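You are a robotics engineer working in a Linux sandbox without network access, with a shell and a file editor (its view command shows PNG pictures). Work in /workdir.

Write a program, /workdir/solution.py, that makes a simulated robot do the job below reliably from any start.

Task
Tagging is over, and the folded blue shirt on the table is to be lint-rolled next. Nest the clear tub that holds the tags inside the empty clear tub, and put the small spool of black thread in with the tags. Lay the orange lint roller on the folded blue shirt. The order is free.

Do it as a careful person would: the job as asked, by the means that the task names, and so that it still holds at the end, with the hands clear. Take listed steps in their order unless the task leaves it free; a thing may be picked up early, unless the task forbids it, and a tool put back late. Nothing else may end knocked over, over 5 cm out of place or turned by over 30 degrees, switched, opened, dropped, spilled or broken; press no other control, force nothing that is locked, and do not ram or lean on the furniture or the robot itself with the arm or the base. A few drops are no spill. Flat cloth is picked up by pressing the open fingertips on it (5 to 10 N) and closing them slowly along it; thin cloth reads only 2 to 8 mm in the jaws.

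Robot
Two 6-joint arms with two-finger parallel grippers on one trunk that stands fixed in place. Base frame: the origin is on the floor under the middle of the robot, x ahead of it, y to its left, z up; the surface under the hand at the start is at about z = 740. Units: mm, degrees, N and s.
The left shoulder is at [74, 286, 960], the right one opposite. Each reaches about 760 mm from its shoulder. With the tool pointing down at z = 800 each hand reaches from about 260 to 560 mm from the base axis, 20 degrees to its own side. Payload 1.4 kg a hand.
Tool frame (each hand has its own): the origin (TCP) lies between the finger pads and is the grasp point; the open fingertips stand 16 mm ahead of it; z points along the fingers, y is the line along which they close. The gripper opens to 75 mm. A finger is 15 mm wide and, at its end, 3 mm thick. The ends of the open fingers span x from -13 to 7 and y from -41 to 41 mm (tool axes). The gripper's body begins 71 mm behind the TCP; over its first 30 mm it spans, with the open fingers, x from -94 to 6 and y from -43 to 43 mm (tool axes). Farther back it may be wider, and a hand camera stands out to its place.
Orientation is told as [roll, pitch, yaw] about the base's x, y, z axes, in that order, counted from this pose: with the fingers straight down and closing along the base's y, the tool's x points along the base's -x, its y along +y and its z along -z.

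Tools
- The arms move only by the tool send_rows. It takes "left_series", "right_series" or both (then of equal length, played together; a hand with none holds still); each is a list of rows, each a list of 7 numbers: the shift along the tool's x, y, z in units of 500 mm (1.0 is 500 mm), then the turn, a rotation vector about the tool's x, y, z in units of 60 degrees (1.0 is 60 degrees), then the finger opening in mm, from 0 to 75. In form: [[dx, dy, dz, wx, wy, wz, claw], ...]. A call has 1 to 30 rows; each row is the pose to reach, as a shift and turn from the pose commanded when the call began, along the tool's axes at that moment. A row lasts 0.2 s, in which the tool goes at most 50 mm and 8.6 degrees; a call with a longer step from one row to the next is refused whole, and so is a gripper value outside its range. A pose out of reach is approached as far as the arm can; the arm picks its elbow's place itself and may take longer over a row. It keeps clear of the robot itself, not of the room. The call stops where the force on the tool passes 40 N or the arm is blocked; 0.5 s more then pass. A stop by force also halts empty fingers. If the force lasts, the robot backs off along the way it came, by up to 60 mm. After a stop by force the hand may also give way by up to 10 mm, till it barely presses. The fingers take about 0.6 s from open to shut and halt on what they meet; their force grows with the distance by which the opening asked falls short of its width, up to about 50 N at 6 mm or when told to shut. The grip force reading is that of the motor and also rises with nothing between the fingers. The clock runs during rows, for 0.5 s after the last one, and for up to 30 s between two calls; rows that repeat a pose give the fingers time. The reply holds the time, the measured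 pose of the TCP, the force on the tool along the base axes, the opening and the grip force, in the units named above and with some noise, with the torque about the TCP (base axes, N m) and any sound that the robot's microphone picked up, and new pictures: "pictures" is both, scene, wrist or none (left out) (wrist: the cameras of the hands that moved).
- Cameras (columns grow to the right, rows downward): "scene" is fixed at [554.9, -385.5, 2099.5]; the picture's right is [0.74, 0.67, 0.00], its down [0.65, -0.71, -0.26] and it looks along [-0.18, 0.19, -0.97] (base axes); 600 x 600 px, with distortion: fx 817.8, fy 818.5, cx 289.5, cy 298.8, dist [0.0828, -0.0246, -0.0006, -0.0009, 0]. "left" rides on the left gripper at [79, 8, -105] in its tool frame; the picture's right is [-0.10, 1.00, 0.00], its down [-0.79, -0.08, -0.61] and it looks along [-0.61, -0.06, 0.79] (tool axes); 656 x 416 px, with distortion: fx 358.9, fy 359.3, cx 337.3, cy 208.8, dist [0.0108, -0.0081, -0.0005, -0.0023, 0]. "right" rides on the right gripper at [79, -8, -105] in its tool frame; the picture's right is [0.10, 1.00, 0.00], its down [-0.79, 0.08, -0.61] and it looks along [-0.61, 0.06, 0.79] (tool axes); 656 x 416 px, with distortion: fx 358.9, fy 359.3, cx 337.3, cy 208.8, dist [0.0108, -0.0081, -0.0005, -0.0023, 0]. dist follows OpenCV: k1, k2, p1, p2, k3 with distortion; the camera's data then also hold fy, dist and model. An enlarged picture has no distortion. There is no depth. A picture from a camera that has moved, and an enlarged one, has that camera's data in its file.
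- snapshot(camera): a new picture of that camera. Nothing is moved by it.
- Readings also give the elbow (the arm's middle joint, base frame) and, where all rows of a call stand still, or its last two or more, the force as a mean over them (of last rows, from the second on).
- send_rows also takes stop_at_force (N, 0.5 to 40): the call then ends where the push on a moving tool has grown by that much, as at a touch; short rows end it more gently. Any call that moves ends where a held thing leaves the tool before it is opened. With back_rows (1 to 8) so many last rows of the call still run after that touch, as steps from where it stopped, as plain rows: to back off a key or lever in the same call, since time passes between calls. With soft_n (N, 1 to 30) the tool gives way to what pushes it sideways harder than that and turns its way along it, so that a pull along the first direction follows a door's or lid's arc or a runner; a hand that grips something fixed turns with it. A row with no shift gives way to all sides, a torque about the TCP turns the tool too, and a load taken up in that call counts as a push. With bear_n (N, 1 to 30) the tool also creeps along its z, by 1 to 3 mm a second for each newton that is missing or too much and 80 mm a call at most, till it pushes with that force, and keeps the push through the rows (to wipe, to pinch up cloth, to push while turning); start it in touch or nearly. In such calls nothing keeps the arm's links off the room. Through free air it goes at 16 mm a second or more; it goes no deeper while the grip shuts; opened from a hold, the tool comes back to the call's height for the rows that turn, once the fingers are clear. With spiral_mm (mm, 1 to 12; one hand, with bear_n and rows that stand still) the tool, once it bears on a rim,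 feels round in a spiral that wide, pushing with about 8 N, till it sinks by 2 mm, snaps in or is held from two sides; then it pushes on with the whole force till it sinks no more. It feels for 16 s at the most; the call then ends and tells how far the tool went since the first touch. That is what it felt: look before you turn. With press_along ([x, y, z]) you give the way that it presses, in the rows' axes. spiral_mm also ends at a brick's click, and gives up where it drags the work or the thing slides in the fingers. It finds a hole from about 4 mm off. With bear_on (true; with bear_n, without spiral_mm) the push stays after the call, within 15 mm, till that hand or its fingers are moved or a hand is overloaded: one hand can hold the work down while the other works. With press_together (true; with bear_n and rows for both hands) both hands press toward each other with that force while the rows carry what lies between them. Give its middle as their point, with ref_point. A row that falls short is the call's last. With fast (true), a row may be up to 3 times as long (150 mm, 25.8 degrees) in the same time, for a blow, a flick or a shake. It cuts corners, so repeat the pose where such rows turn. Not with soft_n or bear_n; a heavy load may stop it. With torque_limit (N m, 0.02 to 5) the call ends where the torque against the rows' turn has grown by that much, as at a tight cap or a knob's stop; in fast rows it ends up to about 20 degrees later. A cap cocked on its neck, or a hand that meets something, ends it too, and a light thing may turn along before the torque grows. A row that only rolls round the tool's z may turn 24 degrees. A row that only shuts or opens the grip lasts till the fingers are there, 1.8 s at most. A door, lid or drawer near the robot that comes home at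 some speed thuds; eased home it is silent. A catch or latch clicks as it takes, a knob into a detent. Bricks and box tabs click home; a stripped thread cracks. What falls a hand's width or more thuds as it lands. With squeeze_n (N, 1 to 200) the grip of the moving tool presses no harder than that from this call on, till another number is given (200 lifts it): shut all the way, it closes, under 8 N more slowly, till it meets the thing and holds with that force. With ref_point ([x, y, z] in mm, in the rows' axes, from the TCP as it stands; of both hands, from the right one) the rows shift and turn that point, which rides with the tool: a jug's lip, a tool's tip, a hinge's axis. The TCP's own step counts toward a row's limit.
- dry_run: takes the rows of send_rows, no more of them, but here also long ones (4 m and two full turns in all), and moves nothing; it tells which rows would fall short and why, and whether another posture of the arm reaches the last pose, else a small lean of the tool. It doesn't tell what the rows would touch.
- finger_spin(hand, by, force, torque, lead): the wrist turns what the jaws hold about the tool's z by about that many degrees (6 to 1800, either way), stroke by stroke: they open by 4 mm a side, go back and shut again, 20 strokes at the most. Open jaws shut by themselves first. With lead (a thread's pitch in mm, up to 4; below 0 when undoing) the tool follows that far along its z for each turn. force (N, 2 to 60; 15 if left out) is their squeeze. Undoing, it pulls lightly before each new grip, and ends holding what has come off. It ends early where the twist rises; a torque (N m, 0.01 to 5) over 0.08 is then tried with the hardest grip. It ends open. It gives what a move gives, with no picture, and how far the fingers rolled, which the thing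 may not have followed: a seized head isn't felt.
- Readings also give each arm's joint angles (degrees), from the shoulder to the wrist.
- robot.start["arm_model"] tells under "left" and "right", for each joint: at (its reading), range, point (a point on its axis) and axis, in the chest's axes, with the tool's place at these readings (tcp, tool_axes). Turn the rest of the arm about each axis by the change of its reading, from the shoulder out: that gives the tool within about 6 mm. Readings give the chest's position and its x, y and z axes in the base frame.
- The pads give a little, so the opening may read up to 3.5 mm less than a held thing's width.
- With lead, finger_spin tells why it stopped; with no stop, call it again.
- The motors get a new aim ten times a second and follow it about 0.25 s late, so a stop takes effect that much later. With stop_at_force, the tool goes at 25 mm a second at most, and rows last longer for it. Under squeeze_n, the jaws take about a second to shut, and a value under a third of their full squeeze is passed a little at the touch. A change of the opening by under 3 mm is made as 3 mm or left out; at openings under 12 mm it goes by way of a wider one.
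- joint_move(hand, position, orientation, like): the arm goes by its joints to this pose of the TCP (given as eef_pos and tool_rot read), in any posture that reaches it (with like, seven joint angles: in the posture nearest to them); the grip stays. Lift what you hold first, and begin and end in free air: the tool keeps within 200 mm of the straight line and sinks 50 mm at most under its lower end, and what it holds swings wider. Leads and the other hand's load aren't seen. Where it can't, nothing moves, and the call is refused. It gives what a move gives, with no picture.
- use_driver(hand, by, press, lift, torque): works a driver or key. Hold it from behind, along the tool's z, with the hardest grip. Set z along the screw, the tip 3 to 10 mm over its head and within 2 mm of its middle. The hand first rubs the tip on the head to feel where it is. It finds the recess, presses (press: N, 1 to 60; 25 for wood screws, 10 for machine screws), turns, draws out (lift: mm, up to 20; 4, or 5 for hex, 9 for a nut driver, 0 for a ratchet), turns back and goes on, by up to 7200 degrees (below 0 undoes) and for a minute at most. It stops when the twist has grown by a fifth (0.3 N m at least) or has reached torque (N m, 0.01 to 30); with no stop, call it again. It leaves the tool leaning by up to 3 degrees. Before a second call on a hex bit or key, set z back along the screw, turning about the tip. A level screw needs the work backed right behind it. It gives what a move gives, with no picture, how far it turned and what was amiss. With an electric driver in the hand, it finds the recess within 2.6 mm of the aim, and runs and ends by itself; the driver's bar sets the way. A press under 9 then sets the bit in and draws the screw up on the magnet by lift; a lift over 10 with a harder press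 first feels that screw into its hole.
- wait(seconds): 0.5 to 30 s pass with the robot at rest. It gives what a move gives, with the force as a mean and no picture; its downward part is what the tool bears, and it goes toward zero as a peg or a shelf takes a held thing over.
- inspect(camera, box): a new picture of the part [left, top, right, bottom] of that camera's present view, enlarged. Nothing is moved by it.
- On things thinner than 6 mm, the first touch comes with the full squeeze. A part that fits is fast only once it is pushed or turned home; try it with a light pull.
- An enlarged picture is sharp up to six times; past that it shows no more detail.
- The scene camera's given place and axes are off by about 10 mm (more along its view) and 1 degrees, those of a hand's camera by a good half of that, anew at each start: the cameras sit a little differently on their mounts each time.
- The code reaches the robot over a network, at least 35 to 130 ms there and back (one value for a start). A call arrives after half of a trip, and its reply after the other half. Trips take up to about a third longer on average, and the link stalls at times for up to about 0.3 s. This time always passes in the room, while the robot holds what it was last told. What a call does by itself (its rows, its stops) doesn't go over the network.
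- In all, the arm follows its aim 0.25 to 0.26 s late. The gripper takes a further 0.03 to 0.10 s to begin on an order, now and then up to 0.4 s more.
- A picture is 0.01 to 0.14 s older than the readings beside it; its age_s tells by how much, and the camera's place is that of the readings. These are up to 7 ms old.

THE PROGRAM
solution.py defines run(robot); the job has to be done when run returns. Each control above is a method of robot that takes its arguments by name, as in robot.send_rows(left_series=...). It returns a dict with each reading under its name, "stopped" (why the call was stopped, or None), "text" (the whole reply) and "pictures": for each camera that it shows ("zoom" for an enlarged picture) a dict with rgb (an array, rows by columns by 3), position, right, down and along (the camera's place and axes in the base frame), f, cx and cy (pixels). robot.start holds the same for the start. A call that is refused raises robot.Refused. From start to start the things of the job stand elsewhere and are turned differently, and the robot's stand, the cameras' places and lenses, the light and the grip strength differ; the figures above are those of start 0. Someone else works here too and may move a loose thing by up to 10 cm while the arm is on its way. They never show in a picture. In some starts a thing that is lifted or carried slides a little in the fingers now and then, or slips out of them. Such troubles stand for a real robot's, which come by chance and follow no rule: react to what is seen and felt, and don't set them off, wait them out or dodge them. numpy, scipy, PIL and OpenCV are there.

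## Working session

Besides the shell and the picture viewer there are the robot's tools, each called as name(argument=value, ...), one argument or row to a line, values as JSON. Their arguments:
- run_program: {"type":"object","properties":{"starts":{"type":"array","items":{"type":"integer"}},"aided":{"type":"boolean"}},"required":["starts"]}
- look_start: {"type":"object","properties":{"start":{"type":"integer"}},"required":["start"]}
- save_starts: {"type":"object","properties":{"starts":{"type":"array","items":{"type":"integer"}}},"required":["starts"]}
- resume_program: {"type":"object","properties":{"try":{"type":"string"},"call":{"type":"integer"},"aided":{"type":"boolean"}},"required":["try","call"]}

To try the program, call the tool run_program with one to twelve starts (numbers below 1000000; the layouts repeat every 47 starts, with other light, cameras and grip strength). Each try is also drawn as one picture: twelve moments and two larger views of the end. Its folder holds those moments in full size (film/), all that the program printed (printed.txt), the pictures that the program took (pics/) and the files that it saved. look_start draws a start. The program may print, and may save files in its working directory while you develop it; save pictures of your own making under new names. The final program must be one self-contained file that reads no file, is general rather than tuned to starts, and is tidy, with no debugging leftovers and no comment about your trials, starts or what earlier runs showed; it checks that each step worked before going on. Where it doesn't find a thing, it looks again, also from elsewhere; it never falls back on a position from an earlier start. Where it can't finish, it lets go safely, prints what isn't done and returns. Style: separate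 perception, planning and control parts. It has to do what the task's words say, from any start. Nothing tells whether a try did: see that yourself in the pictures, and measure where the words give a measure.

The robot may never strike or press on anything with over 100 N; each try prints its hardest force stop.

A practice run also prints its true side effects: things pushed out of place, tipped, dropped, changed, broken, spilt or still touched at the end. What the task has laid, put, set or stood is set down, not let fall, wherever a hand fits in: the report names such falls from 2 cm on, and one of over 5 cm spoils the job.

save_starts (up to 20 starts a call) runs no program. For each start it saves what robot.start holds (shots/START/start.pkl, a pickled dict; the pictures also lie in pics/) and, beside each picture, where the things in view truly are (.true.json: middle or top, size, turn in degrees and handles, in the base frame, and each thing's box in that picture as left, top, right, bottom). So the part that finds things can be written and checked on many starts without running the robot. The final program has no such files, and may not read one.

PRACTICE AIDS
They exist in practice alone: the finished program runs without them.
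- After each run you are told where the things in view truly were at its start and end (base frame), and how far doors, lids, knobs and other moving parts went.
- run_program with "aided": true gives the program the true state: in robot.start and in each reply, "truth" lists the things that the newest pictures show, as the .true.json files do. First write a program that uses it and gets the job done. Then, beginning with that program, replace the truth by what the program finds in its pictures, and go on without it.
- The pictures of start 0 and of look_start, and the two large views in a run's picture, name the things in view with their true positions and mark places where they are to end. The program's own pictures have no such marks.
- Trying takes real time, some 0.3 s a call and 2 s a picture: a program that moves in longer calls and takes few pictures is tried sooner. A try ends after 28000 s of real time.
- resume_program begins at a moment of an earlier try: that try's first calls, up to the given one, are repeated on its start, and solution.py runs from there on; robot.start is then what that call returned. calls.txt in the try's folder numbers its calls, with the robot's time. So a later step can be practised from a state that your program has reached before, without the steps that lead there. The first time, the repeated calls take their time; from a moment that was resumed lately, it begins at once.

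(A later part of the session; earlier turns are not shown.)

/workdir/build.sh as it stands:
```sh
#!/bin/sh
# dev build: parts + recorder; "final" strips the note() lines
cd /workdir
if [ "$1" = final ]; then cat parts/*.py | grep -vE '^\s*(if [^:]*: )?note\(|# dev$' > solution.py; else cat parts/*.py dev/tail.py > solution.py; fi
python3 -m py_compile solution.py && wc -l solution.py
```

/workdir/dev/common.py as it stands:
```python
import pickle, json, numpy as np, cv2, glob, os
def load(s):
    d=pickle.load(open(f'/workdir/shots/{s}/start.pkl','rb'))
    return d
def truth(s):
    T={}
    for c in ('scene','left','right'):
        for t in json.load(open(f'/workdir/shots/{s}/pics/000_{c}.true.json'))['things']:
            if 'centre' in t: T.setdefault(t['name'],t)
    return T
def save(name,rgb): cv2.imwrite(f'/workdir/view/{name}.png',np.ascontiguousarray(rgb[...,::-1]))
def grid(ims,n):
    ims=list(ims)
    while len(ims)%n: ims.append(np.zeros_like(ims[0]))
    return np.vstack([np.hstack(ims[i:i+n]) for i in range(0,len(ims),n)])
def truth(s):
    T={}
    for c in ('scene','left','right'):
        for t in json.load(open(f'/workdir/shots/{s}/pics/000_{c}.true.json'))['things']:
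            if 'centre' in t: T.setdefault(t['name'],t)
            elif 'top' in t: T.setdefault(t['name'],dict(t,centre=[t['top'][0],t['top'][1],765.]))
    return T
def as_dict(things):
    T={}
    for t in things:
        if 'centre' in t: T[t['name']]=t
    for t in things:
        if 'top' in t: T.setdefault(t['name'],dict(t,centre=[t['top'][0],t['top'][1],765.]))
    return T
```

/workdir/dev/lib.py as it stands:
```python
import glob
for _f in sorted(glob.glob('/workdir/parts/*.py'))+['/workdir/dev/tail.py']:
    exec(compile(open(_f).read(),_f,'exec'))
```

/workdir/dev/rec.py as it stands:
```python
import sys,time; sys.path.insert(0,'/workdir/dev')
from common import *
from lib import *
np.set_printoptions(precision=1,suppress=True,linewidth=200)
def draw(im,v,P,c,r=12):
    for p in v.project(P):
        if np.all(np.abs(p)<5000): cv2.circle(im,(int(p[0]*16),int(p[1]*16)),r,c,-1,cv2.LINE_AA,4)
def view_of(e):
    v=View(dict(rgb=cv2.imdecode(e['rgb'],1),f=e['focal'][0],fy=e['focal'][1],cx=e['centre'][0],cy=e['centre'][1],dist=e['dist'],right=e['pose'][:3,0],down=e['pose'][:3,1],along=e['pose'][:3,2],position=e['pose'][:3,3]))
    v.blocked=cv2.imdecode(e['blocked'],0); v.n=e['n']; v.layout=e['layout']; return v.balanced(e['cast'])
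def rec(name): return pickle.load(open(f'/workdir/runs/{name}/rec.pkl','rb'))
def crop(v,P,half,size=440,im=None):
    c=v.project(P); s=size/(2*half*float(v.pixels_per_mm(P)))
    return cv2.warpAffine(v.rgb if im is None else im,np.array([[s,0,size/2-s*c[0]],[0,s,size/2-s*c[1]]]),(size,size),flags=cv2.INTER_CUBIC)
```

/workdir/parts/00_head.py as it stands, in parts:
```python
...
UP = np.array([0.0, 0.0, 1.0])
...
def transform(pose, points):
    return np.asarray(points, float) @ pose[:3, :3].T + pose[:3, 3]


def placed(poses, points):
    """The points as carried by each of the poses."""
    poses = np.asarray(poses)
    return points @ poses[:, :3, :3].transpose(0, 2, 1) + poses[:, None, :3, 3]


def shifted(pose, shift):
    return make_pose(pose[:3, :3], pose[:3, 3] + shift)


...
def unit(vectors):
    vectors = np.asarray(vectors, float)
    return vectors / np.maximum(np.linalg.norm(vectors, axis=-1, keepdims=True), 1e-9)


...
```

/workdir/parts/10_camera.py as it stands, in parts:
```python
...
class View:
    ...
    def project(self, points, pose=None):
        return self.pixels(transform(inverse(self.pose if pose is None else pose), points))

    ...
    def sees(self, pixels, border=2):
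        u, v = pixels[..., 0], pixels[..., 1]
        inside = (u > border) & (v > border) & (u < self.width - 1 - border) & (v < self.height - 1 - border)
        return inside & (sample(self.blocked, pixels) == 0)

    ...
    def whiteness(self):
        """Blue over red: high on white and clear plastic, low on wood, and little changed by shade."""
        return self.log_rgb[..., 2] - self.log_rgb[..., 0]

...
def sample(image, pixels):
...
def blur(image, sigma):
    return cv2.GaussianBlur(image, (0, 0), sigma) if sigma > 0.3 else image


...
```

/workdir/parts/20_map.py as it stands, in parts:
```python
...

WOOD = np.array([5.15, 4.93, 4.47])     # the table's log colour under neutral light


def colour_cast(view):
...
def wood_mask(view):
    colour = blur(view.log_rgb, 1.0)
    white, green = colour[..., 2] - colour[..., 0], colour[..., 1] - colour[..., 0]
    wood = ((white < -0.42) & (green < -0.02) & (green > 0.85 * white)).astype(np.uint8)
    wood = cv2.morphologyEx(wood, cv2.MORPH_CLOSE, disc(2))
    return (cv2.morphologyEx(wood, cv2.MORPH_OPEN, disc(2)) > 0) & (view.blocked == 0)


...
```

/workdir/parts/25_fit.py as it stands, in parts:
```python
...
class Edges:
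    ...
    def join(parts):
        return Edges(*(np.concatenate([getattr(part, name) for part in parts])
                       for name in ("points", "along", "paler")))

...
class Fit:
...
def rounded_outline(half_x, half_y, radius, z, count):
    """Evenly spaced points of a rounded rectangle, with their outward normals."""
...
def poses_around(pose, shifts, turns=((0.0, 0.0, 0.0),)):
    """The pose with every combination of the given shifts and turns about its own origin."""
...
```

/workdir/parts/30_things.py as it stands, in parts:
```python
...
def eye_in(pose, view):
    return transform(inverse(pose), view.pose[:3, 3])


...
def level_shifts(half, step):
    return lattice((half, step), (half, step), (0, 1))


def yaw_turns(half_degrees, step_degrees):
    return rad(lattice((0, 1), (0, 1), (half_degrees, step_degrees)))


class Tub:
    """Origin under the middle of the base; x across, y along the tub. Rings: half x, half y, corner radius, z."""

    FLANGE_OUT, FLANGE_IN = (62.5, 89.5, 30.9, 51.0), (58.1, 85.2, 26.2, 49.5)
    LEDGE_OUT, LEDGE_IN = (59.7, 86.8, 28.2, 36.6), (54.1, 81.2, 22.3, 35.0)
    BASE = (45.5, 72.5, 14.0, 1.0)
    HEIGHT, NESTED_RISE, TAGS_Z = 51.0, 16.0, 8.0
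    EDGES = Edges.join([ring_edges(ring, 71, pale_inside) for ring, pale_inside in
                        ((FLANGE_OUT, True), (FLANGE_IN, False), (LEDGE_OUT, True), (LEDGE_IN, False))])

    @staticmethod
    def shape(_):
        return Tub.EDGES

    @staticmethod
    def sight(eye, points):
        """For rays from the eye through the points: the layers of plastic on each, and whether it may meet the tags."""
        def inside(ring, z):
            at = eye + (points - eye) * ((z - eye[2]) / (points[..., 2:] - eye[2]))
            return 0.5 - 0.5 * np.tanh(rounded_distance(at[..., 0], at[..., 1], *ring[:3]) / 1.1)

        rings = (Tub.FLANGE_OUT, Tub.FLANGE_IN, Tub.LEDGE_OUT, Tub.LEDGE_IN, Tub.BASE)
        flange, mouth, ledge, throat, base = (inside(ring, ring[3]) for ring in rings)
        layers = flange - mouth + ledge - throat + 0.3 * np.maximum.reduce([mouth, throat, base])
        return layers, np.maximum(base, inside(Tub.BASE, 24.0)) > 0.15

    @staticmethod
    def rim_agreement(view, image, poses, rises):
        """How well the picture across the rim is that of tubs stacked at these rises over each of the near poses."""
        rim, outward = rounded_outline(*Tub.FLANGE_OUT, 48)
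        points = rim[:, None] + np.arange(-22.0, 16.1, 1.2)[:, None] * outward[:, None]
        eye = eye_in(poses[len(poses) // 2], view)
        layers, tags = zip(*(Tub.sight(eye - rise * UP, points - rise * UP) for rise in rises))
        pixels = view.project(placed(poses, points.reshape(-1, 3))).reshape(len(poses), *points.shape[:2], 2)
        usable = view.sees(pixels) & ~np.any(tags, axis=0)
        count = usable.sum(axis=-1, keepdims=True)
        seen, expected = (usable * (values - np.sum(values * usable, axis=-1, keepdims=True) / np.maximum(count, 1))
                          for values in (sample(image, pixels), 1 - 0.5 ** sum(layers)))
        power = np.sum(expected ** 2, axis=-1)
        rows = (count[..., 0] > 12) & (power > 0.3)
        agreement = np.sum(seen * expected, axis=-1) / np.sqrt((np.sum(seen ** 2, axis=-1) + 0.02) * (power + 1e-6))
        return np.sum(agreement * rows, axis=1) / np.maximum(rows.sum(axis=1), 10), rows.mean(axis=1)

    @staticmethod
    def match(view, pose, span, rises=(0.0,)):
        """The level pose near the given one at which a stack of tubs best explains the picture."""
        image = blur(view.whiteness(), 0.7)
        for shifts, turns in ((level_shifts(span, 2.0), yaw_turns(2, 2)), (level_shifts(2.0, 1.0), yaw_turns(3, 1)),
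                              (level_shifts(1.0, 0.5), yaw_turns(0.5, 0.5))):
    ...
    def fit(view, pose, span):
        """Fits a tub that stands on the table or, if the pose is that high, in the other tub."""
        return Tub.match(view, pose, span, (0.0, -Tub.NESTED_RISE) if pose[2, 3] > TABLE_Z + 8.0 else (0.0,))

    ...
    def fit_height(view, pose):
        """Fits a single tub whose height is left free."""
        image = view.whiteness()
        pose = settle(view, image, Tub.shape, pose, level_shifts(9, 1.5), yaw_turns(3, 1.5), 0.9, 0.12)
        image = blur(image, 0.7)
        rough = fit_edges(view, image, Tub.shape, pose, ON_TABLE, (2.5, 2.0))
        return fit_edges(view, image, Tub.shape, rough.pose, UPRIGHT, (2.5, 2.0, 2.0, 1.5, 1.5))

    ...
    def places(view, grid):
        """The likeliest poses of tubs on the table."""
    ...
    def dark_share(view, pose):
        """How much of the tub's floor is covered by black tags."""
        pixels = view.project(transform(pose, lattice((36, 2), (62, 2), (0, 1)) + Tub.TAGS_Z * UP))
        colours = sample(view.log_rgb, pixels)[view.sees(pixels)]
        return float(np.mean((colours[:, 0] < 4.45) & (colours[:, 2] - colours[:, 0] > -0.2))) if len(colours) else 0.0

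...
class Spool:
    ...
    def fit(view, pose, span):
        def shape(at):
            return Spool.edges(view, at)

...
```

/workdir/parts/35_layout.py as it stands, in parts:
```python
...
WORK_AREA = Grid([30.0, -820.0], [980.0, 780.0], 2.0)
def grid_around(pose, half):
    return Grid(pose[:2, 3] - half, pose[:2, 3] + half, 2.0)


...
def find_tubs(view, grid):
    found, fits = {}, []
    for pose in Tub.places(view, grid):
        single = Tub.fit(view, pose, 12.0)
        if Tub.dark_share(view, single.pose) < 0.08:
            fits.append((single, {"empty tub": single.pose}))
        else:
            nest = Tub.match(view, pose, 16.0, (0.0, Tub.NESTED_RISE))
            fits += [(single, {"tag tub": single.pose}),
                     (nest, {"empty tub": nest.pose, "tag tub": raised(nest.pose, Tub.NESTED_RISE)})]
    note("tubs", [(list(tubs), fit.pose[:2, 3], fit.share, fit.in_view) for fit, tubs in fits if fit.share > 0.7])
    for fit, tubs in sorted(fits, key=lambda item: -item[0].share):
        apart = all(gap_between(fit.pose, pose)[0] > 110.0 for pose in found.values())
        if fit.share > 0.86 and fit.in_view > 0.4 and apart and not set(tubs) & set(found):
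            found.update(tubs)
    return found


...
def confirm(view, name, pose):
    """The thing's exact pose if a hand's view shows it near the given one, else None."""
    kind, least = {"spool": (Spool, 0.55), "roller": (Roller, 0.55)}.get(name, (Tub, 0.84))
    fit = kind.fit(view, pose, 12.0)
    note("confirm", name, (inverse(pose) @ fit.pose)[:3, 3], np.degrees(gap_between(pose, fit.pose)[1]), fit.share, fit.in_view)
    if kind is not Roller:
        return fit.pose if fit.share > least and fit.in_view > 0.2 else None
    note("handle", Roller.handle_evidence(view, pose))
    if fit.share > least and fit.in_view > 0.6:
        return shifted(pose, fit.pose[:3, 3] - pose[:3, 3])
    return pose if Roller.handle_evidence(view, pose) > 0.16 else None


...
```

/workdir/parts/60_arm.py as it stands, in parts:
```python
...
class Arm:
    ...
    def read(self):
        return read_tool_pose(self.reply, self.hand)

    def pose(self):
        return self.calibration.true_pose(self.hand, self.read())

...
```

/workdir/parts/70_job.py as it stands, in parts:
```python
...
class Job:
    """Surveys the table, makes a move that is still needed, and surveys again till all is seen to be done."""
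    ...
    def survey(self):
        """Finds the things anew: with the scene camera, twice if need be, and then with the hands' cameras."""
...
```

```bash
cd /workdir && cat > dev/t24.py <<'E'
from rec import *
class Fake:
    Refused=KeyError
    def __init__(s,D): s.start=D['start']; s.t=itertools.cycle([e['pic'] for e in D['log'] if e['kind']=='tile'])
    def inspect(s,**k): return {'pictures':{'zoom':next(s.t)}}
ims=[]
for s in (3,9,12):
    D=pickle.load(open(f'/workdir/dev/d{s}.pkl','rb')); r=Fake(D); j=Job(r); L=j.scene.survey(); v=j.scene.view
    for p in Tub.places(v,WORK_AREA)[:2]:
        f=Tub.fit(v,p,12); g=Tub.fit_height(v,p); print(s,f.share,f.pose[:3,3],g.pose[:3,3],g.share)
        w=np.clip((v.whiteness()+1)*220,0,255).astype(np.uint8); im=np.dstack([w]*3)
        for ring in (Tub.FLANGE_OUT,Tub.LEDGE_IN): draw(im,v,transform(f.pose,rounded_outline(*ring,70)[0]),(255,0,0),8)
        ims.append(crop(v,f.pose[:3,3]+40*UP,125,440,im))
save('a',grid(ims,3))
E
cd dev && python3 t24.py | cut -c1-200
```

```text
@0 tubs (((empty tub) [173.0 469.5] 0.81 1.00) ((tag tub) [357.5 191.0] 0.76 1.00) ((empty tub tag tub) [357.5 192.0] 0.74 1.00))
@0 spool (([461.5 65.2 761.3] True 0.98) ([585.9 -53.1 754.0] False 0.31) ([707.6 -38.5 754.0] False 0.31))
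@0 roller ([542.2 391.8] 0.99 0.28)
3 0.8128779506422376 [173.  469.5 740. ] [173.  469.5 740.2] 0.7676056338028169
3 0.7568481614569113 [357.5 191.  740. ] [357.5 191.5 739.8] 0.5950704225352113
@0 tubs (((empty tub) [540.0 141.5] 0.98 1.00) ((tag tub) [394.5 -93.0] 0.94 1.00) ((empty tub tag tub) [395.0 -93.0] 0.92 1.00))
@0 spool (([333.2 -196.7 761.3] True 0.97) ([344.9 -99.1 769.3] True 0.45) ([419.9 -122.5 769.3] True 0.44))
@0 roller ([597.5 -257.5] 0.88 0.27)
9 0.9827929124546366 [540.  141.5 740. ] [540.  141.6 739.3] 0.823943661971831
9 0.9440359019220314 [394.5 -93.  740. ] [394.2 -92.8 740.8] 0.7394366197183099
@0 tubs (((empty tub) [475.0 138.0] 0.95 1.00) ((tag tub) [317.5 -135.5] 0.82 1.00) ((empty tub tag tub) [317.5 -136.0] 0.72 1.00))
@0 spool (([325.8 -292.0 761.3] True 0.89) ([378.5 -127.3 754.0] False 0.39) ([300.6 -507.3 754.0] False 0.32))
@0 roller ([639.1 -180.7] 0.94 0.30)
12 0.9472221654340865 [475. 138. 740.] [474.7 138.5 738.9] 0.8485915492957746
12 0.8182545977262796 [ 317.5 -135.5  740. ] [ 317.9 -135.9  741.1] 0.9084507042253521
```

View /workdir/view/a.png

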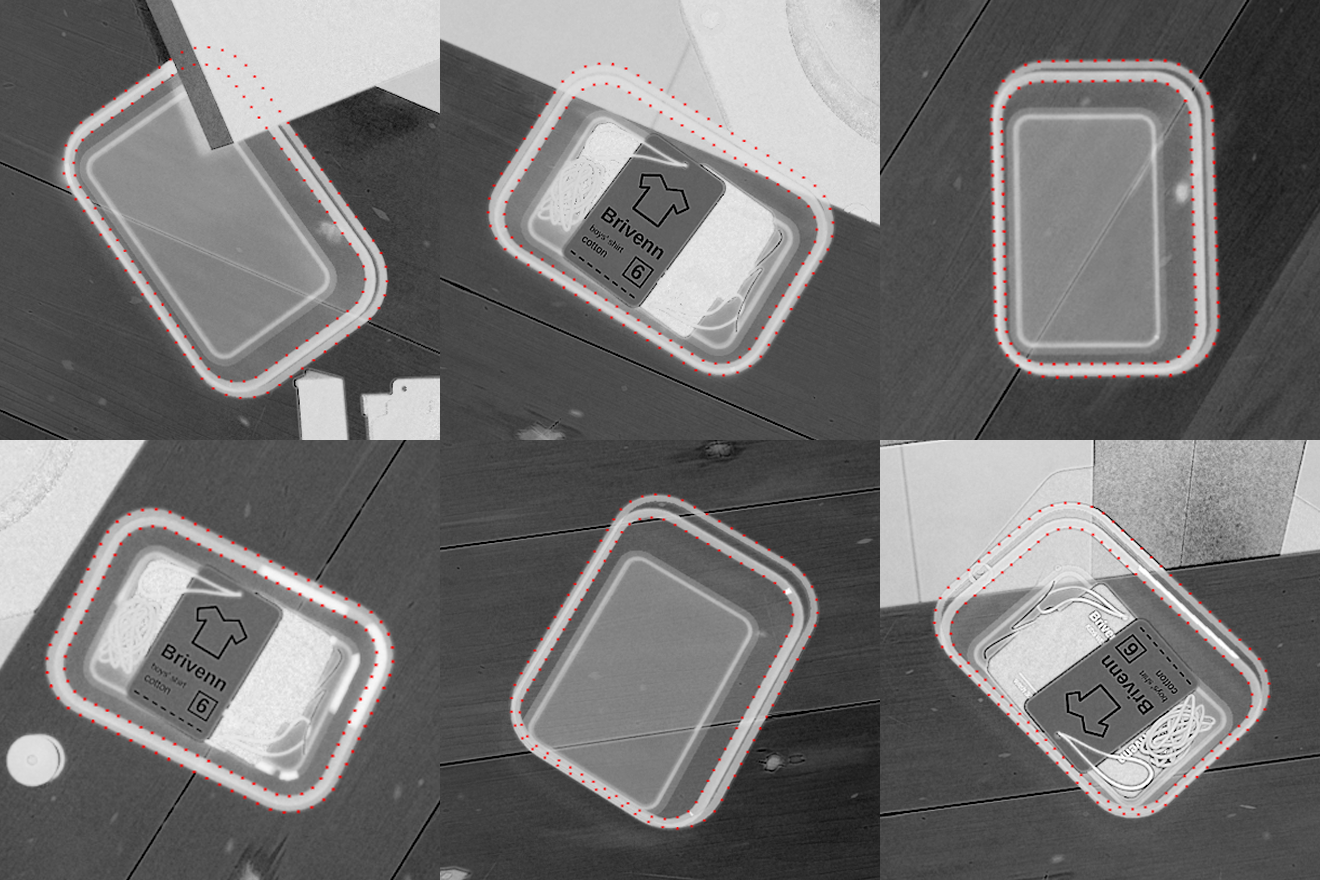

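```bash
cd /workdir && python3 - <<'E'
p='/workdir/parts/30_things.py'; s=open(p).read()
s=s.replace('''        count = usable.sum(axis=-1, keepdims=True)
''','''        count, whiteness = usable.sum(axis=-1, keepdims=True), sample(image, pixels)
''')
s=s.replace("for values in (sample(image, pixels), 1 - 0.5 ** sum(layers)))","for values in (whiteness, 1 - 0.5 ** sum(layers)))")
s=s.replace("        rows = (count[..., 0] > 12) & (power > 0.3)\n","        rows = (count[..., 0] > 12) & (power > 0.3) & (whiteness[..., -1] < WOOD_WHITENESS)\n")
s=s.replace("return np.sum(agreement * rows, axis=1) / np.maximum(rows.sum(axis=1), 10), rows.mean(axis=1)","return np.sum(agreement * rows, axis=1) / np.maximum(rows.sum(axis=1), 12), rows.mean(axis=1)")
open(p,'w').write(s)
p='/workdir/parts/20_map.py'; s=open(p).read()
s=s.replace("under neutral light\n","under neutral light\nWOOD_WHITENESS = -0.42                  # wood stays below this\n")
s=s.replace("(white < -0.42)","(white < WOOD_WHITENESS)")
open(p,'w').write(s)
E
cat > dev/t22.py <<'E'
from rec import *
import sys
def views():
  for name in ('008_start0','008_start7'):
    st,calls,LOG=rec(name)
    for e in LOG:
        if e['n']>181: break
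        yield name[-1]+'/%d'%e['n'],view_of(e),e['kind']=='layout'
  from t24f import Fake
  for s in (3,9,12):
    D=pickle.load(open(f'/workdir/dev/d{s}.pkl','rb')); j=Job(Fake(D)); j.scene.survey(); yield 'd%d'%s,j.scene.view,True
import lib; lib.note=lambda *a,**k:None
for tag,v,sc in views():
    G=WORK_AREA if sc else grid_around(shifted(v.pose,180*unit(v.pose[:3,2]*[1,1,0])),300)
    out=[]
    for p in Tub.places(v,G):
        a=Tub.match(v,p,12); b=Tub.match(v,p,16,(0,16))
        if max(a.share,b.share)>.76 and max(a.in_view,b.in_view)>.3: out.append('%s S %.2f/%.2f N %.2f/%.2f d%.2f'%(a.pose[:2,3].round(),a.share,a.in_view,b.share,b.in_view,Tub.dark_share(v,a.pose)))
    if out: print(tag,'SC' if sc else '',' | '.join(out))
E
sed -n 2,5p dev/t24.py | sed '1i import itertools' > dev/t24f.py; cd dev && python3 t22.py
```

```text
0/11  [ 383. -118.] S 0.97/0.81 N 0.87/0.81 d0.21 | [427. 157.] S 0.98/0.56 N 0.87/0.56 d0.00
0/11  [ 382. -120.] S 0.97/0.62 N 0.82/0.62 d0.30
0/11 SC [426. 158.] S 0.96/0.77 N 0.83/0.75 d0.00 | [ 382. -116.] S 0.96/1.00 N 0.90/1.00 d0.35
0/14  [ 373. -465.] S 0.80/0.33 N 0.87/0.31 d0.28
0/24  [ 397. -117.] S 0.82/0.58 N 0.68/0.58 d0.25 | [ 358. -116.] S 0.87/0.44 N 0.72/0.44 d0.22
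0/39 SC [426. 158.] S 0.96/0.77 N 0.83/0.75 d0.00 | [ 382. -116.] S 0.96/1.00 N 0.90/1.00 d0.35
0/42  [ 383. -116.] S 0.98/0.62 N 0.86/0.62 d0.27 | [ 322. -113.] S 0.83/0.29 N 0.74/0.35 d0.02
0/44  [ 383. -117.] S 0.98/0.58 N 0.89/0.58 d0.27 | [ 330. -116.] S 0.85/0.31 N 0.78/0.35 d0.03
0/71 SC [426. 158.] S 0.96/0.77 N 0.83/0.75 d0.00 | [ 382. -114.] S 0.97/1.00 N 0.90/1.00 d0.35
0/74  [ 383. -113.] S 0.98/0.60 N 0.86/0.60 d0.28 | [ 317. -110.] S 0.83/0.27 N 0.75/0.35 d0.01
0/76  [ 383. -113.] S 0.98/0.60 N 0.90/0.60 d0.27 | [ 335. -112.] S 0.83/0.38 N 0.76/0.38 d0.03
0/117  [427. 156.] S 0.88/0.33 N 0.97/0.29 d0.17
0/119  [ 369. -472.] S 0.80/0.44 N 0.88/0.44 d0.03 | [ 380. -547.] S 0.82/0.38 N 0.81/0.35 d0.66
0/124  [427. 157.] S 0.81/0.54 N 0.95/0.50 d0.30
0/125 SC [428. 157.] S 0.84/0.77 N 0.92/0.77 d0.29 | [ 494. -478.] S 0.75/0.46 N 0.81/0.46 d0.43 | [ 400. -570.] S 0.80/0.42 N 0.86/0.42 d0.20
0/128  [425. 156.] S 0.80/0.44 N 0.92/0.56 d0.32
0/130  [457. 172.] S 0.65/0.44 N 0.87/0.38 d0.28
0/154 SC [430. 152.] S 0.85/0.77 N 0.96/0.77 d0.29 | [ 494. -478.] S 0.75/0.46 N 0.81/0.46 d0.43 | [ 400. -570.] S 0.80/0.42 N 0.87/0.42 d0.20
0/181 SC [430. 152.] S 0.85/0.77 N 0.96/0.77 d0.29 | [ 462. -458.] S 0.74/0.50 N 0.80/0.52 d0.22 | [ 360. -500.] S 0.74/0.52 N 0.85/0.31 d0.18 | [ 399. -568.] S 0.73/0.46 N 0.80/0.46 d0.26
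7/11  [419.  92.] S 0.97/0.65 N 0.84/0.65 d0.00 | [ 433. -121.] S 0.98/0.60 N 0.87/0.58 d0.16
7/11  [ 434. -122.] S 0.98/0.58 N 0.85/0.56 d0.21
7/11 SC [419.  92.] S 0.98/1.00 N 0.92/1.00 d0.00 | [ 434. -122.] S 0.98/1.00 N 0.96/1.00 d0.33 | [ 679. -720.] S 0.89/0.48 N 0.93/0.48 d0.00 | [ 394. -508.] S 0.78/0.50 N 0.84/0.50 d0.23
7/26  [ 434. -122.] S 0.96/0.54 N 0.81/0.52 d0.20 | [ 385. -107.] S 0.85/0.35 N 0.72/0.35 d0.11
7/43 SC [419.  92.] S 0.98/1.00 N 0.92/1.00 d0.00 | [ 434. -122.] S 0.98/1.00 N 0.96/1.00 d0.33 | [ 679. -720.] S 0.89/0.48 N 0.93/0.48 d0.00 | [ 394. -508.] S 0.78/0.50 N 0.84/0.29 d0.23
7/46  [ 434. -123.] S 0.97/0.62 N 0.85/0.60 d0.31 | [ 374. -103.] S 0.87/0.27 N 0.77/0.31 d0.12
7/48  [ 433. -123.] S 0.97/0.58 N 0.87/0.58 d0.28 | [ 375. -103.] S 0.87/0.25 N 0.80/0.35 d0.11
7/56  [ 442. -117.] S 0.63/0.38 N 0.76/0.33 d0.28
7/76 SC [419.  92.] S 0.98/1.00 N 0.92/1.00 d0.00 | [ 426. -122.] S 0.98/1.00 N 0.96/1.00 d0.34 | [ 679. -720.] S 0.89/0.48 N 0.93/0.48 d0.00 | [ 394. -508.] S 0.78/0.50 N 0.84/0.29 d0.23
7/79  [ 427. -121.] S 0.97/0.62 N 0.86/0.60 d0.30 | [ 371. -104.] S 0.84/0.31 N 0.75/0.40 d0.09
7/81  [ 426. -122.] S 0.97/0.58 N 0.87/0.60 d0.30 | [ 381. -108.] S 0.85/0.38 N 0.81/0.38 d0.10
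7/89  [419.  92.] S 0.83/0.52 N 0.71/0.50 d0.09
7/123  [415.  90.] S 0.68/0.25 N 0.84/0.35 d0.25
7/124 SC [418.  92.] S 0.92/1.00 N 0.98/1.00 d0.34 | [ 679. -720.] S 0.89/0.48 N 0.93/0.48 d0.00 | [ 394. -508.] S 0.78/0.50 N 0.84/0.50 d0.23 | [ 494. -465.] S 0.76/0.50 N 0.82/0.50 d0.20
7/127  [418.  92.] S 0.85/0.38 N 0.95/0.46 d0.33
7/171  [429. 107.] S 0.85/0.38 N 0.80/0.38 d0.37
7/172 SC [418.  92.] S 0.92/1.00 N 0.98/1.00 d0.33 | [ 679. -720.] S 0.89/0.48 N 0.93/0.48 d0.00 | [ 394. -508.] S 0.78/0.50 N 0.84/0.50 d0.23 | [ 494. -465.] S 0.76/0.50 N 0.82/0.50 d0.20
d3 SC [173. 470.] S 0.96/0.83 N 0.92/0.83 d0.00 | [358. 192.] S 0.97/0.65 N 0.96/0.65 d0.35 | [635. 114.] S 0.79/0.50 N 0.93/0.31 d0.22 | [588.  51.] S 0.81/0.50 N 0.90/0.29 d0.00
d9 SC [540. 142.] S 0.98/1.00 N 0.93/1.00 d0.00 | [394. -93.] S 0.98/0.88 N 0.97/0.83 d0.32 | [ 401. -438.] S 0.84/0.50 N 0.88/0.50 d0.00
d12 SC [475. 138.] S 0.95/1.00 N 0.87/1.00 d0.00 | [ 318. -136.] S 0.97/0.67 N 0.91/0.67 d0.29 | [ 490. -444.] S 0.82/0.50 N 0.87/0.52 d0.44
```

```bash
cd /workdir && python3 - <<'E'
p='/workdir/parts/30_things.py'; s=open(p).read()
a=s.index("    @staticmethod\n    def rim_agreement"); b=s.index("    @staticmethod\n    def fit_held")
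s=s[:a]+'''    @staticmethod
    def rim_agreement(view, image, poses, rises, lag):
        """For tubs stacked at these rises over each pose: how each cut across the rim bears them out, and if it counts.

        What is compared is the change of whiteness over `lag` samples; a cut counts if it shows against the wood.
        """
        rim, outward = rounded_outline(*Tub.FLANGE_OUT, 48)
        points = rim[:, None] + np.arange(-24.0, 20.1, 1.2)[:, None] * outward[:, None]
        eye = eye_in(poses[len(poses) // 2], view)
        layers, tags = zip(*(Tub.sight(eye - rise * UP, points - rise * UP) for rise in rises))
        pixels = view.project(placed(poses, points.reshape(-1, 3))).reshape(len(poses), *points.shape[:2], 2)
        usable, whiteness = view.sees(pixels) & ~np.any(tags, axis=0), sample(image, pixels)
        seen, expected = ((values[..., lag:] - values[..., :-lag]) * (usable[..., lag:] & usable[..., :-lag])
                          for values in (whiteness, 1 - 0.5 ** sum(layers)))
        power = np.sum(expected ** 2, axis=-1)
        agreement = np.sum(seen * expected, axis=-1) / np.sqrt((np.sum(seen ** 2, axis=-1) + 0.02) * (power + 0.01))
        return agreement, (power > 0.3) & (whiteness[..., -1] < WOOD_WHITENESS)

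    @staticmethod
    def match(view, pose, span, rises=(0.0,)):
        """The level pose near the given one at which a stack of tubs best explains the picture."""
        image = blur(view.whiteness(), 0.7)
        for shifts, turns, lag in ((level_shifts(span, 2.0), yaw_turns(2, 2), 4), (level_shifts(2.0, 1.0), yaw_turns(3, 1), LAG),
                                   (level_shifts(1.0, 0.5), yaw_turns(0.5, 0.5), LAG)):
            poses = poses_around(pose, shifts, turns)
            agreement, counts = Tub.rim_agreement(view, image, poses, rises, lag)
            best = np.argmax(np.sum(np.maximum(agreement, 0.0) ** 2, axis=1))
            pose = poses[best]
        return Fit(pose, agreement[best, counts[best]].sum() / max(counts[best].sum(), 12), counts[best].mean())

'''+s[b:]
open(p,'w').write(s)
E
cd dev; sed -i 's/^import lib; /import lib; lib.LAG=int(sys.argv[1]); /; s/>.76 and/>.6 and/' t22.py; python3 t22.py 3 > /tmp/o3 & python3 t22.py 2 > /tmp/o2; wait; cat /tmp/o3; echo; grep SC /tmp/o2
```

```text
0/11  [ 383. -118.] S 0.95/0.83 N 0.77/0.83 d0.21 | [426. 156.] S 0.94/0.56 N 0.69/0.56 d0.00
0/11  [ 382. -119.] S 0.94/0.60 N 0.76/0.60 d0.30
0/11 SC [426. 158.] S 0.88/0.77 N 0.70/0.77 d0.00 | [ 382. -116.] S 0.94/1.00 N 0.73/1.00 d0.35
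0/14  [ 365. -466.] S 0.68/0.29 N 0.61/0.31 d0.31
0/16  [ 368. -464.] S 0.51/0.46 N 0.70/0.40 d0.66 | [ 422. -482.] S 0.60/0.33 N 0.60/0.31 d0.57
0/24  [ 396. -117.] S 0.67/0.58 N 0.39/0.65 d0.24 | [ 364. -116.] S 0.71/0.52 N 0.34/0.52 d0.24
0/39 SC [426. 158.] S 0.88/0.77 N 0.70/0.77 d0.00 | [ 382. -116.] S 0.94/1.00 N 0.72/1.00 d0.35
0/42  [ 383. -116.] S 0.96/0.62 N 0.80/0.62 d0.27 | [ 336. -115.] S 0.62/0.44 N 0.51/0.44 d0.01
0/44  [ 383. -117.] S 0.97/0.58 N 0.84/0.60 d0.27 | [ 334. -116.] S 0.62/0.42 N 0.54/0.40 d0.03
0/71 SC [426. 158.] S 0.89/0.77 N 0.70/0.77 d0.00 | [ 382. -114.] S 0.94/1.00 N 0.72/1.00 d0.35
0/74  [ 383. -113.] S 0.96/0.60 N 0.80/0.62 d0.28 | [ 334. -111.] S 0.64/0.40 N 0.55/0.40 d0.01
0/76  [ 383. -113.] S 0.97/0.60 N 0.85/0.60 d0.27
0/119  [ 368. -472.] S 0.64/0.48 N 0.73/0.46 d0.03
0/124  [427. 156.] S 0.69/0.65 N 0.91/0.65 d0.30
0/125 SC [428. 158.] S 0.62/0.77 N 0.87/0.77 d0.29 | [ 208. -556.] S 0.75/0.31 N 0.77/0.31 d0.00 | [ 399. -569.] S 0.45/0.40 N 0.63/0.40 d0.22
0/128  [439. 162.] S 0.64/0.60 N 0.86/0.58 d0.30 | [393. 138.] S 0.61/0.29 N 0.66/0.38 d0.00
0/130  [422. 154.] S 0.65/0.48 N 0.88/0.58 d0.30
0/154 SC [430. 154.] S 0.48/0.77 N 0.90/0.77 d0.31 | [ 208. -556.] S 0.75/0.31 N 0.77/0.31 d0.00 | [ 399. -569.] S 0.44/0.40 N 0.63/0.40 d0.21
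0/181 SC [430. 154.] S 0.48/0.77 N 0.90/0.77 d0.31 | [ 208. -555.] S 0.81/0.29 N 0.77/0.31 d0.00 | [ 400. -570.] S 0.53/0.46 N 0.61/0.44 d0.26
7/11  [419.  92.] S 0.94/0.67 N 0.74/0.65 d0.00 | [ 433. -121.] S 0.96/0.60 N 0.79/0.58 d0.16
7/11  [ 434. -122.] S 0.96/0.58 N 0.77/0.60 d0.21
7/11 SC [419.  92.] S 0.97/1.00 N 0.76/1.00 d0.00 | [ 434. -122.] S 0.96/1.00 N 0.87/1.00 d0.33 | [ 678. -720.] S 0.80/0.48 N 0.82/0.48 d0.00
7/14  [ 399. -470.] S 0.58/0.33 N 0.63/0.33 d0.51
7/26  [ 433. -122.] S 0.94/0.54 N 0.64/0.56 d0.20 | [ 388. -108.] S 0.67/0.35 N 0.47/0.38 d0.10
7/43 SC [419.  92.] S 0.97/1.00 N 0.76/1.00 d0.00 | [ 434. -122.] S 0.96/1.00 N 0.88/1.00 d0.33 | [ 678. -720.] S 0.80/0.48 N 0.82/0.48 d0.00
7/46  [ 434. -123.] S 0.97/0.62 N 0.75/0.65 d0.31 | [ 392. -109.] S 0.61/0.48 N 0.55/0.46 d0.11
7/48  [ 434. -123.] S 0.95/0.58 N 0.81/0.58 d0.28 | [ 388. -109.] S 0.66/0.44 N 0.54/0.44 d0.10
7/58  [241. -45.] S 0.68/0.31 N 0.79/0.31 d0.02 | [240.  20.] S 0.72/0.29 N 0.74/0.33 d0.32
7/76 SC [419.  92.] S 0.97/1.00 N 0.76/1.00 d0.00 | [ 426. -122.] S 0.96/1.00 N 0.88/1.00 d0.34 | [ 678. -720.] S 0.80/0.48 N 0.82/0.48 d0.00
7/79  [ 427. -121.] S 0.96/0.62 N 0.76/0.65 d0.30 | [ 383. -108.] S 0.63/0.50 N 0.52/0.44 d0.09
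7/81  [ 427. -122.] S 0.96/0.60 N 0.82/0.58 d0.30 | [ 381. -108.] S 0.68/0.44 N 0.59/0.44 d0.11
7/89  [419.  92.] S 0.69/0.52 N 0.58/0.50 d0.09 | [236. -42.] S 0.63/0.31 N 0.71/0.31 d0.00
7/123  [418.  91.] S 0.69/0.21 N 0.95/0.40 d0.27 | [234. 139.] S 0.63/0.31 N 0.69/0.29 d0.00
7/124 SC [418.  92.] S 0.73/1.00 N 0.93/1.00 d0.33 | [ 678. -720.] S 0.80/0.48 N 0.82/0.48 d0.00
7/127  [418.  92.] S 0.77/0.54 N 0.92/0.54 d0.33
7/129  [418.  92.] S 0.80/0.50 N 0.91/0.54 d0.29
7/136  [241.  -4.] S 0.66/0.31 N 0.75/0.31 d0.05
7/138  [239. -29.] S 0.63/0.31 N 0.74/0.31 d0.00 | [239. -94.] S 0.61/0.31 N 0.75/0.29 d0.00
7/171  [417.  92.] S 0.79/0.40 N 0.95/0.42 d0.27
7/172 SC [418.  92.] S 0.76/1.00 N 0.96/1.00 d0.33 | [ 678. -720.] S 0.80/0.48 N 0.82/0.48 d0.00
d3 SC [173. 470.] S 0.94/0.81 N 0.79/0.83 d0.00 | [358. 191.] S 0.94/0.65 N 0.89/0.65 d0.34 | [588.  51.] S 0.61/0.50 N 0.66/0.50 d0.00
d9 SC [540. 142.] S 0.97/1.00 N 0.74/1.00 d0.00 | [394. -93.] S 0.96/0.81 N 0.91/0.81 d0.32 | [ 401. -437.] S 0.67/0.50 N 0.69/0.50 d0.00
d12 SC [475. 138.] S 0.93/0.88 N 0.76/0.88 d0.00 | [ 318. -136.] S 0.93/0.67 N 0.79/0.67 d0.29 | [ 490. -442.] S 0.55/0.52 N 0.64/0.52 d0.44

0/11 SC [426. 158.] S 0.89/0.77 N 0.67/0.77 d0.00 | [ 382. -116.] S 0.92/1.00 N 0.68/1.00 d0.35
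0/39 SC [426. 158.] S 0.89/0.77 N 0.67/0.77 d0.00 | [ 382. -116.] S 0.91/1.00 N 0.67/1.00 d0.35
0/71 SC [426. 158.] S 0.89/0.77 N 0.67/0.77 d0.00 | [ 382. -114.] S 0.92/1.00 N 0.67/1.00 d0.35
0/125 SC [427. 158.] S 0.53/0.77 N 0.82/0.77 d0.29 | [ 208. -560.] S 0.73/0.31 N 0.74/0.31 d0.00
0/154 SC [430. 154.] S 0.42/0.77 N 0.86/0.77 d0.31 | [ 208. -556.] S 0.72/0.31 N 0.74/0.31 d0.00
0/181 SC [430. 154.] S 0.42/0.77 N 0.86/0.77 d0.31 | [ 208. -556.] S 0.72/0.31 N 0.74/0.31 d0.00
7/11 SC [419.  92.] S 0.95/1.00 N 0.72/1.00 d0.00 | [ 434. -122.] S 0.93/1.00 N 0.80/1.00 d0.33 | [ 678. -720.] S 0.77/0.48 N 0.78/0.48 d0.00
7/43 SC [419.  92.] S 0.95/1.00 N 0.72/1.00 d0.00 | [ 434. -122.] S 0.93/1.00 N 0.81/1.00 d0.33 | [ 678. -720.] S 0.77/0.48 N 0.78/0.48 d0.00
7/76 SC [419.  92.] S 0.95/1.00 N 0.72/1.00 d0.00 | [ 426. -122.] S 0.94/1.00 N 0.81/1.00 d0.34 | [ 678. -720.] S 0.77/0.48 N 0.78/0.48 d0.00
7/124 SC [418.  92.] S 0.65/1.00 N 0.89/1.00 d0.33 | [ 678. -720.] S 0.77/0.48 N 0.78/0.48 d0.00
7/172 SC [418.  92.] S 0.70/1.00 N 0.93/1.00 d0.33 | [ 678. -720.] S 0.77/0.48 N 0.79/0.48 d0.00
d3 SC [173. 470.] S 0.92/0.81 N 0.74/0.83 d0.00 | [358. 191.] S 0.90/0.65 N 0.83/0.65 d0.34
d9 SC [540. 142.] S 0.96/1.00 N 0.69/1.00 d0.00 | [394. -93.] S 0.94/0.81 N 0.88/0.81 d0.32 | [ 401. -437.] S 0.60/0.50 N 0.62/0.50 d0.00
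d12 SC [475. 138.] S 0.89/0.88 N 0.70/0.88 d0.00 | [ 318. -136.] S 0.89/0.67 N 0.75/0.67 d0.29
```

```bash
cd /workdir && python3 - <<'E'
p='/workdir/parts/30_things.py'; s=open(p).read()
s=s.replace('''        for shifts, turns, lag in ((level_shifts(span, 2.0), yaw_turns(2, 2), 4), (level_shifts(2.0, 1.0), yaw_turns(3, 1), LAG),
                                   (level_shifts(1.0, 0.5), yaw_turns(0.5, 0.5), LAG)):
''','''        for shifts, turns, lag in ((level_shifts(span, 2.5), yaw_turns(2, 2), 4),
                                   (level_shifts(3.0, 1.0), yaw_turns(3, 1), 3),
                                   (level_shifts(1.0, 0.5), yaw_turns(0.5, 0.5), 3)):
''')
open(p,'w').write(s)
p='/workdir/parts/35_layout.py'; s=open(p).read()
s=s.replace("single = Tub.fit(view, pose, 12.0)","single = Tub.fit(view, pose, 20.0)").replace("Tub.match(view, pose, 16.0,","Tub.match(view, pose, 20.0,")
s=s.replace('''        if fit.share > 0.86 and fit.in_view > 0.4 and apart''','''        if fit.share > 0.92 - 0.2 * fit.in_view and fit.in_view > 0.35 and apart''')
s=s.replace("(Tub, 0.84))","(Tub, 0.8))")
open(p,'w').write(s)
E
./build.sh; cd dev; sed -i 's/Tub.match(v,p,12)/Tub.match(v,p,20)/; s/Tub.match(v,p,16,/Tub.match(v,p,20,/; s/>.6 and/>.76 and/' t22.py; time python3 t22.py 3
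```

```text
2041 solution.py
0/11  [ 383. -118.] S 0.95/0.83 N 0.77/0.83 d0.21 | [426. 156.] S 0.94/0.56 N 0.69/0.56 d0.00
0/11  [ 382. -119.] S 0.94/0.60 N 0.76/0.60 d0.30
0/11 SC [426. 158.] S 0.88/0.77 N 0.70/0.77 d0.00 | [ 382. -116.] S 0.94/1.00 N 0.73/1.00 d0.35
0/39 SC [426. 158.] S 0.88/0.77 N 0.70/0.77 d0.00 | [ 382. -116.] S 0.94/1.00 N 0.72/1.00 d0.35
0/42  [ 383. -116.] S 0.96/0.62 N 0.80/0.62 d0.27
0/44  [ 383. -117.] S 0.97/0.58 N 0.84/0.60 d0.27
0/71 SC [426. 158.] S 0.89/0.77 N 0.70/0.77 d0.00 | [ 382. -114.] S 0.94/1.00 N 0.72/1.00 d0.35
0/74  [ 383. -113.] S 0.96/0.60 N 0.80/0.62 d0.28
0/76  [ 383. -113.] S 0.97/0.60 N 0.85/0.60 d0.27
0/124  [427. 156.] S 0.69/0.65 N 0.91/0.65 d0.30
0/125 SC [428. 158.] S 0.62/0.77 N 0.87/0.77 d0.29 | [ 208. -564.] S 0.81/0.29 N 0.77/0.31 d0.00
0/128  [439. 162.] S 0.64/0.60 N 0.86/0.58 d0.30
0/130  [426. 156.] S 0.73/0.56 N 0.87/0.58 d0.32
0/154 SC [430. 154.] S 0.48/0.77 N 0.90/0.77 d0.31 | [ 208. -564.] S 0.81/0.29 N 0.77/0.31 d0.00
0/181 SC [430. 154.] S 0.48/0.77 N 0.90/0.77 d0.31 | [ 208. -555.] S 0.81/0.29 N 0.77/0.31 d0.00
7/11  [419.  92.] S 0.94/0.67 N 0.74/0.65 d0.00 | [ 433. -121.] S 0.96/0.60 N 0.79/0.58 d0.16
7/11  [ 434. -122.] S 0.96/0.58 N 0.77/0.60 d0.21
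7/11 SC [419.  92.] S 0.97/1.00 N 0.76/1.00 d0.00 | [ 434. -122.] S 0.96/1.00 N 0.87/1.00 d0.33 | [ 678. -720.] S 0.80/0.48 N 0.82/0.48 d0.00
7/26  [ 433. -122.] S 0.94/0.54 N 0.64/0.56 d0.20
7/43 SC [419.  92.] S 0.97/1.00 N 0.76/1.00 d0.00 | [ 434. -122.] S 0.96/1.00 N 0.88/1.00 d0.33 | [ 678. -720.] S 0.80/0.48 N 0.82/0.48 d0.00
7/46  [ 434. -123.] S 0.97/0.62 N 0.75/0.65 d0.31
7/48  [ 434. -123.] S 0.95/0.58 N 0.81/0.58 d0.28
7/58  [241. -31.] S 0.67/0.31 N 0.79/0.31 d0.11
7/76 SC [419.  92.] S 0.97/1.00 N 0.76/1.00 d0.00 | [ 426. -122.] S 0.96/1.00 N 0.88/1.00 d0.34 | [ 678. -720.] S 0.80/0.48 N 0.82/0.48 d0.00
7/79  [ 427. -121.] S 0.96/0.62 N 0.76/0.65 d0.30
7/81  [ 427. -122.] S 0.96/0.60 N 0.82/0.58 d0.30
7/123  [418.  91.] S 0.69/0.21 N 0.95/0.40 d0.27
7/124 SC [418.  92.] S 0.73/1.00 N 0.93/1.00 d0.33 | [ 678. -720.] S 0.80/0.48 N 0.82/0.48 d0.00
7/127  [418.  92.] S 0.77/0.54 N 0.92/0.54 d0.33
7/129  [418.  92.] S 0.80/0.50 N 0.91/0.54 d0.29
7/171  [417.  92.] S 0.79/0.40 N 0.95/0.42 d0.27
7/172 SC [418.  92.] S 0.76/1.00 N 0.96/1.00 d0.33 | [ 678. -720.] S 0.80/0.48 N 0.82/0.48 d0.00
d3 SC [173. 470.] S 0.94/0.81 N 0.79/0.83 d0.00 | [358. 191.] S 0.94/0.65 N 0.89/0.65 d0.34
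d9 SC [540. 142.] S 0.97/1.00 N 0.74/1.00 d0.00 | [394. -93.] S 0.96/0.81 N 0.91/0.81 d0.32
d12 SC [475. 138.] S 0.93/0.88 N 0.76/0.88 d0.00 | [ 318. -136.] S 0.93/0.67 N 0.79/0.67 d0.29
real	3m2.301s
user	2m44.568s
sys	0m23.734s
```

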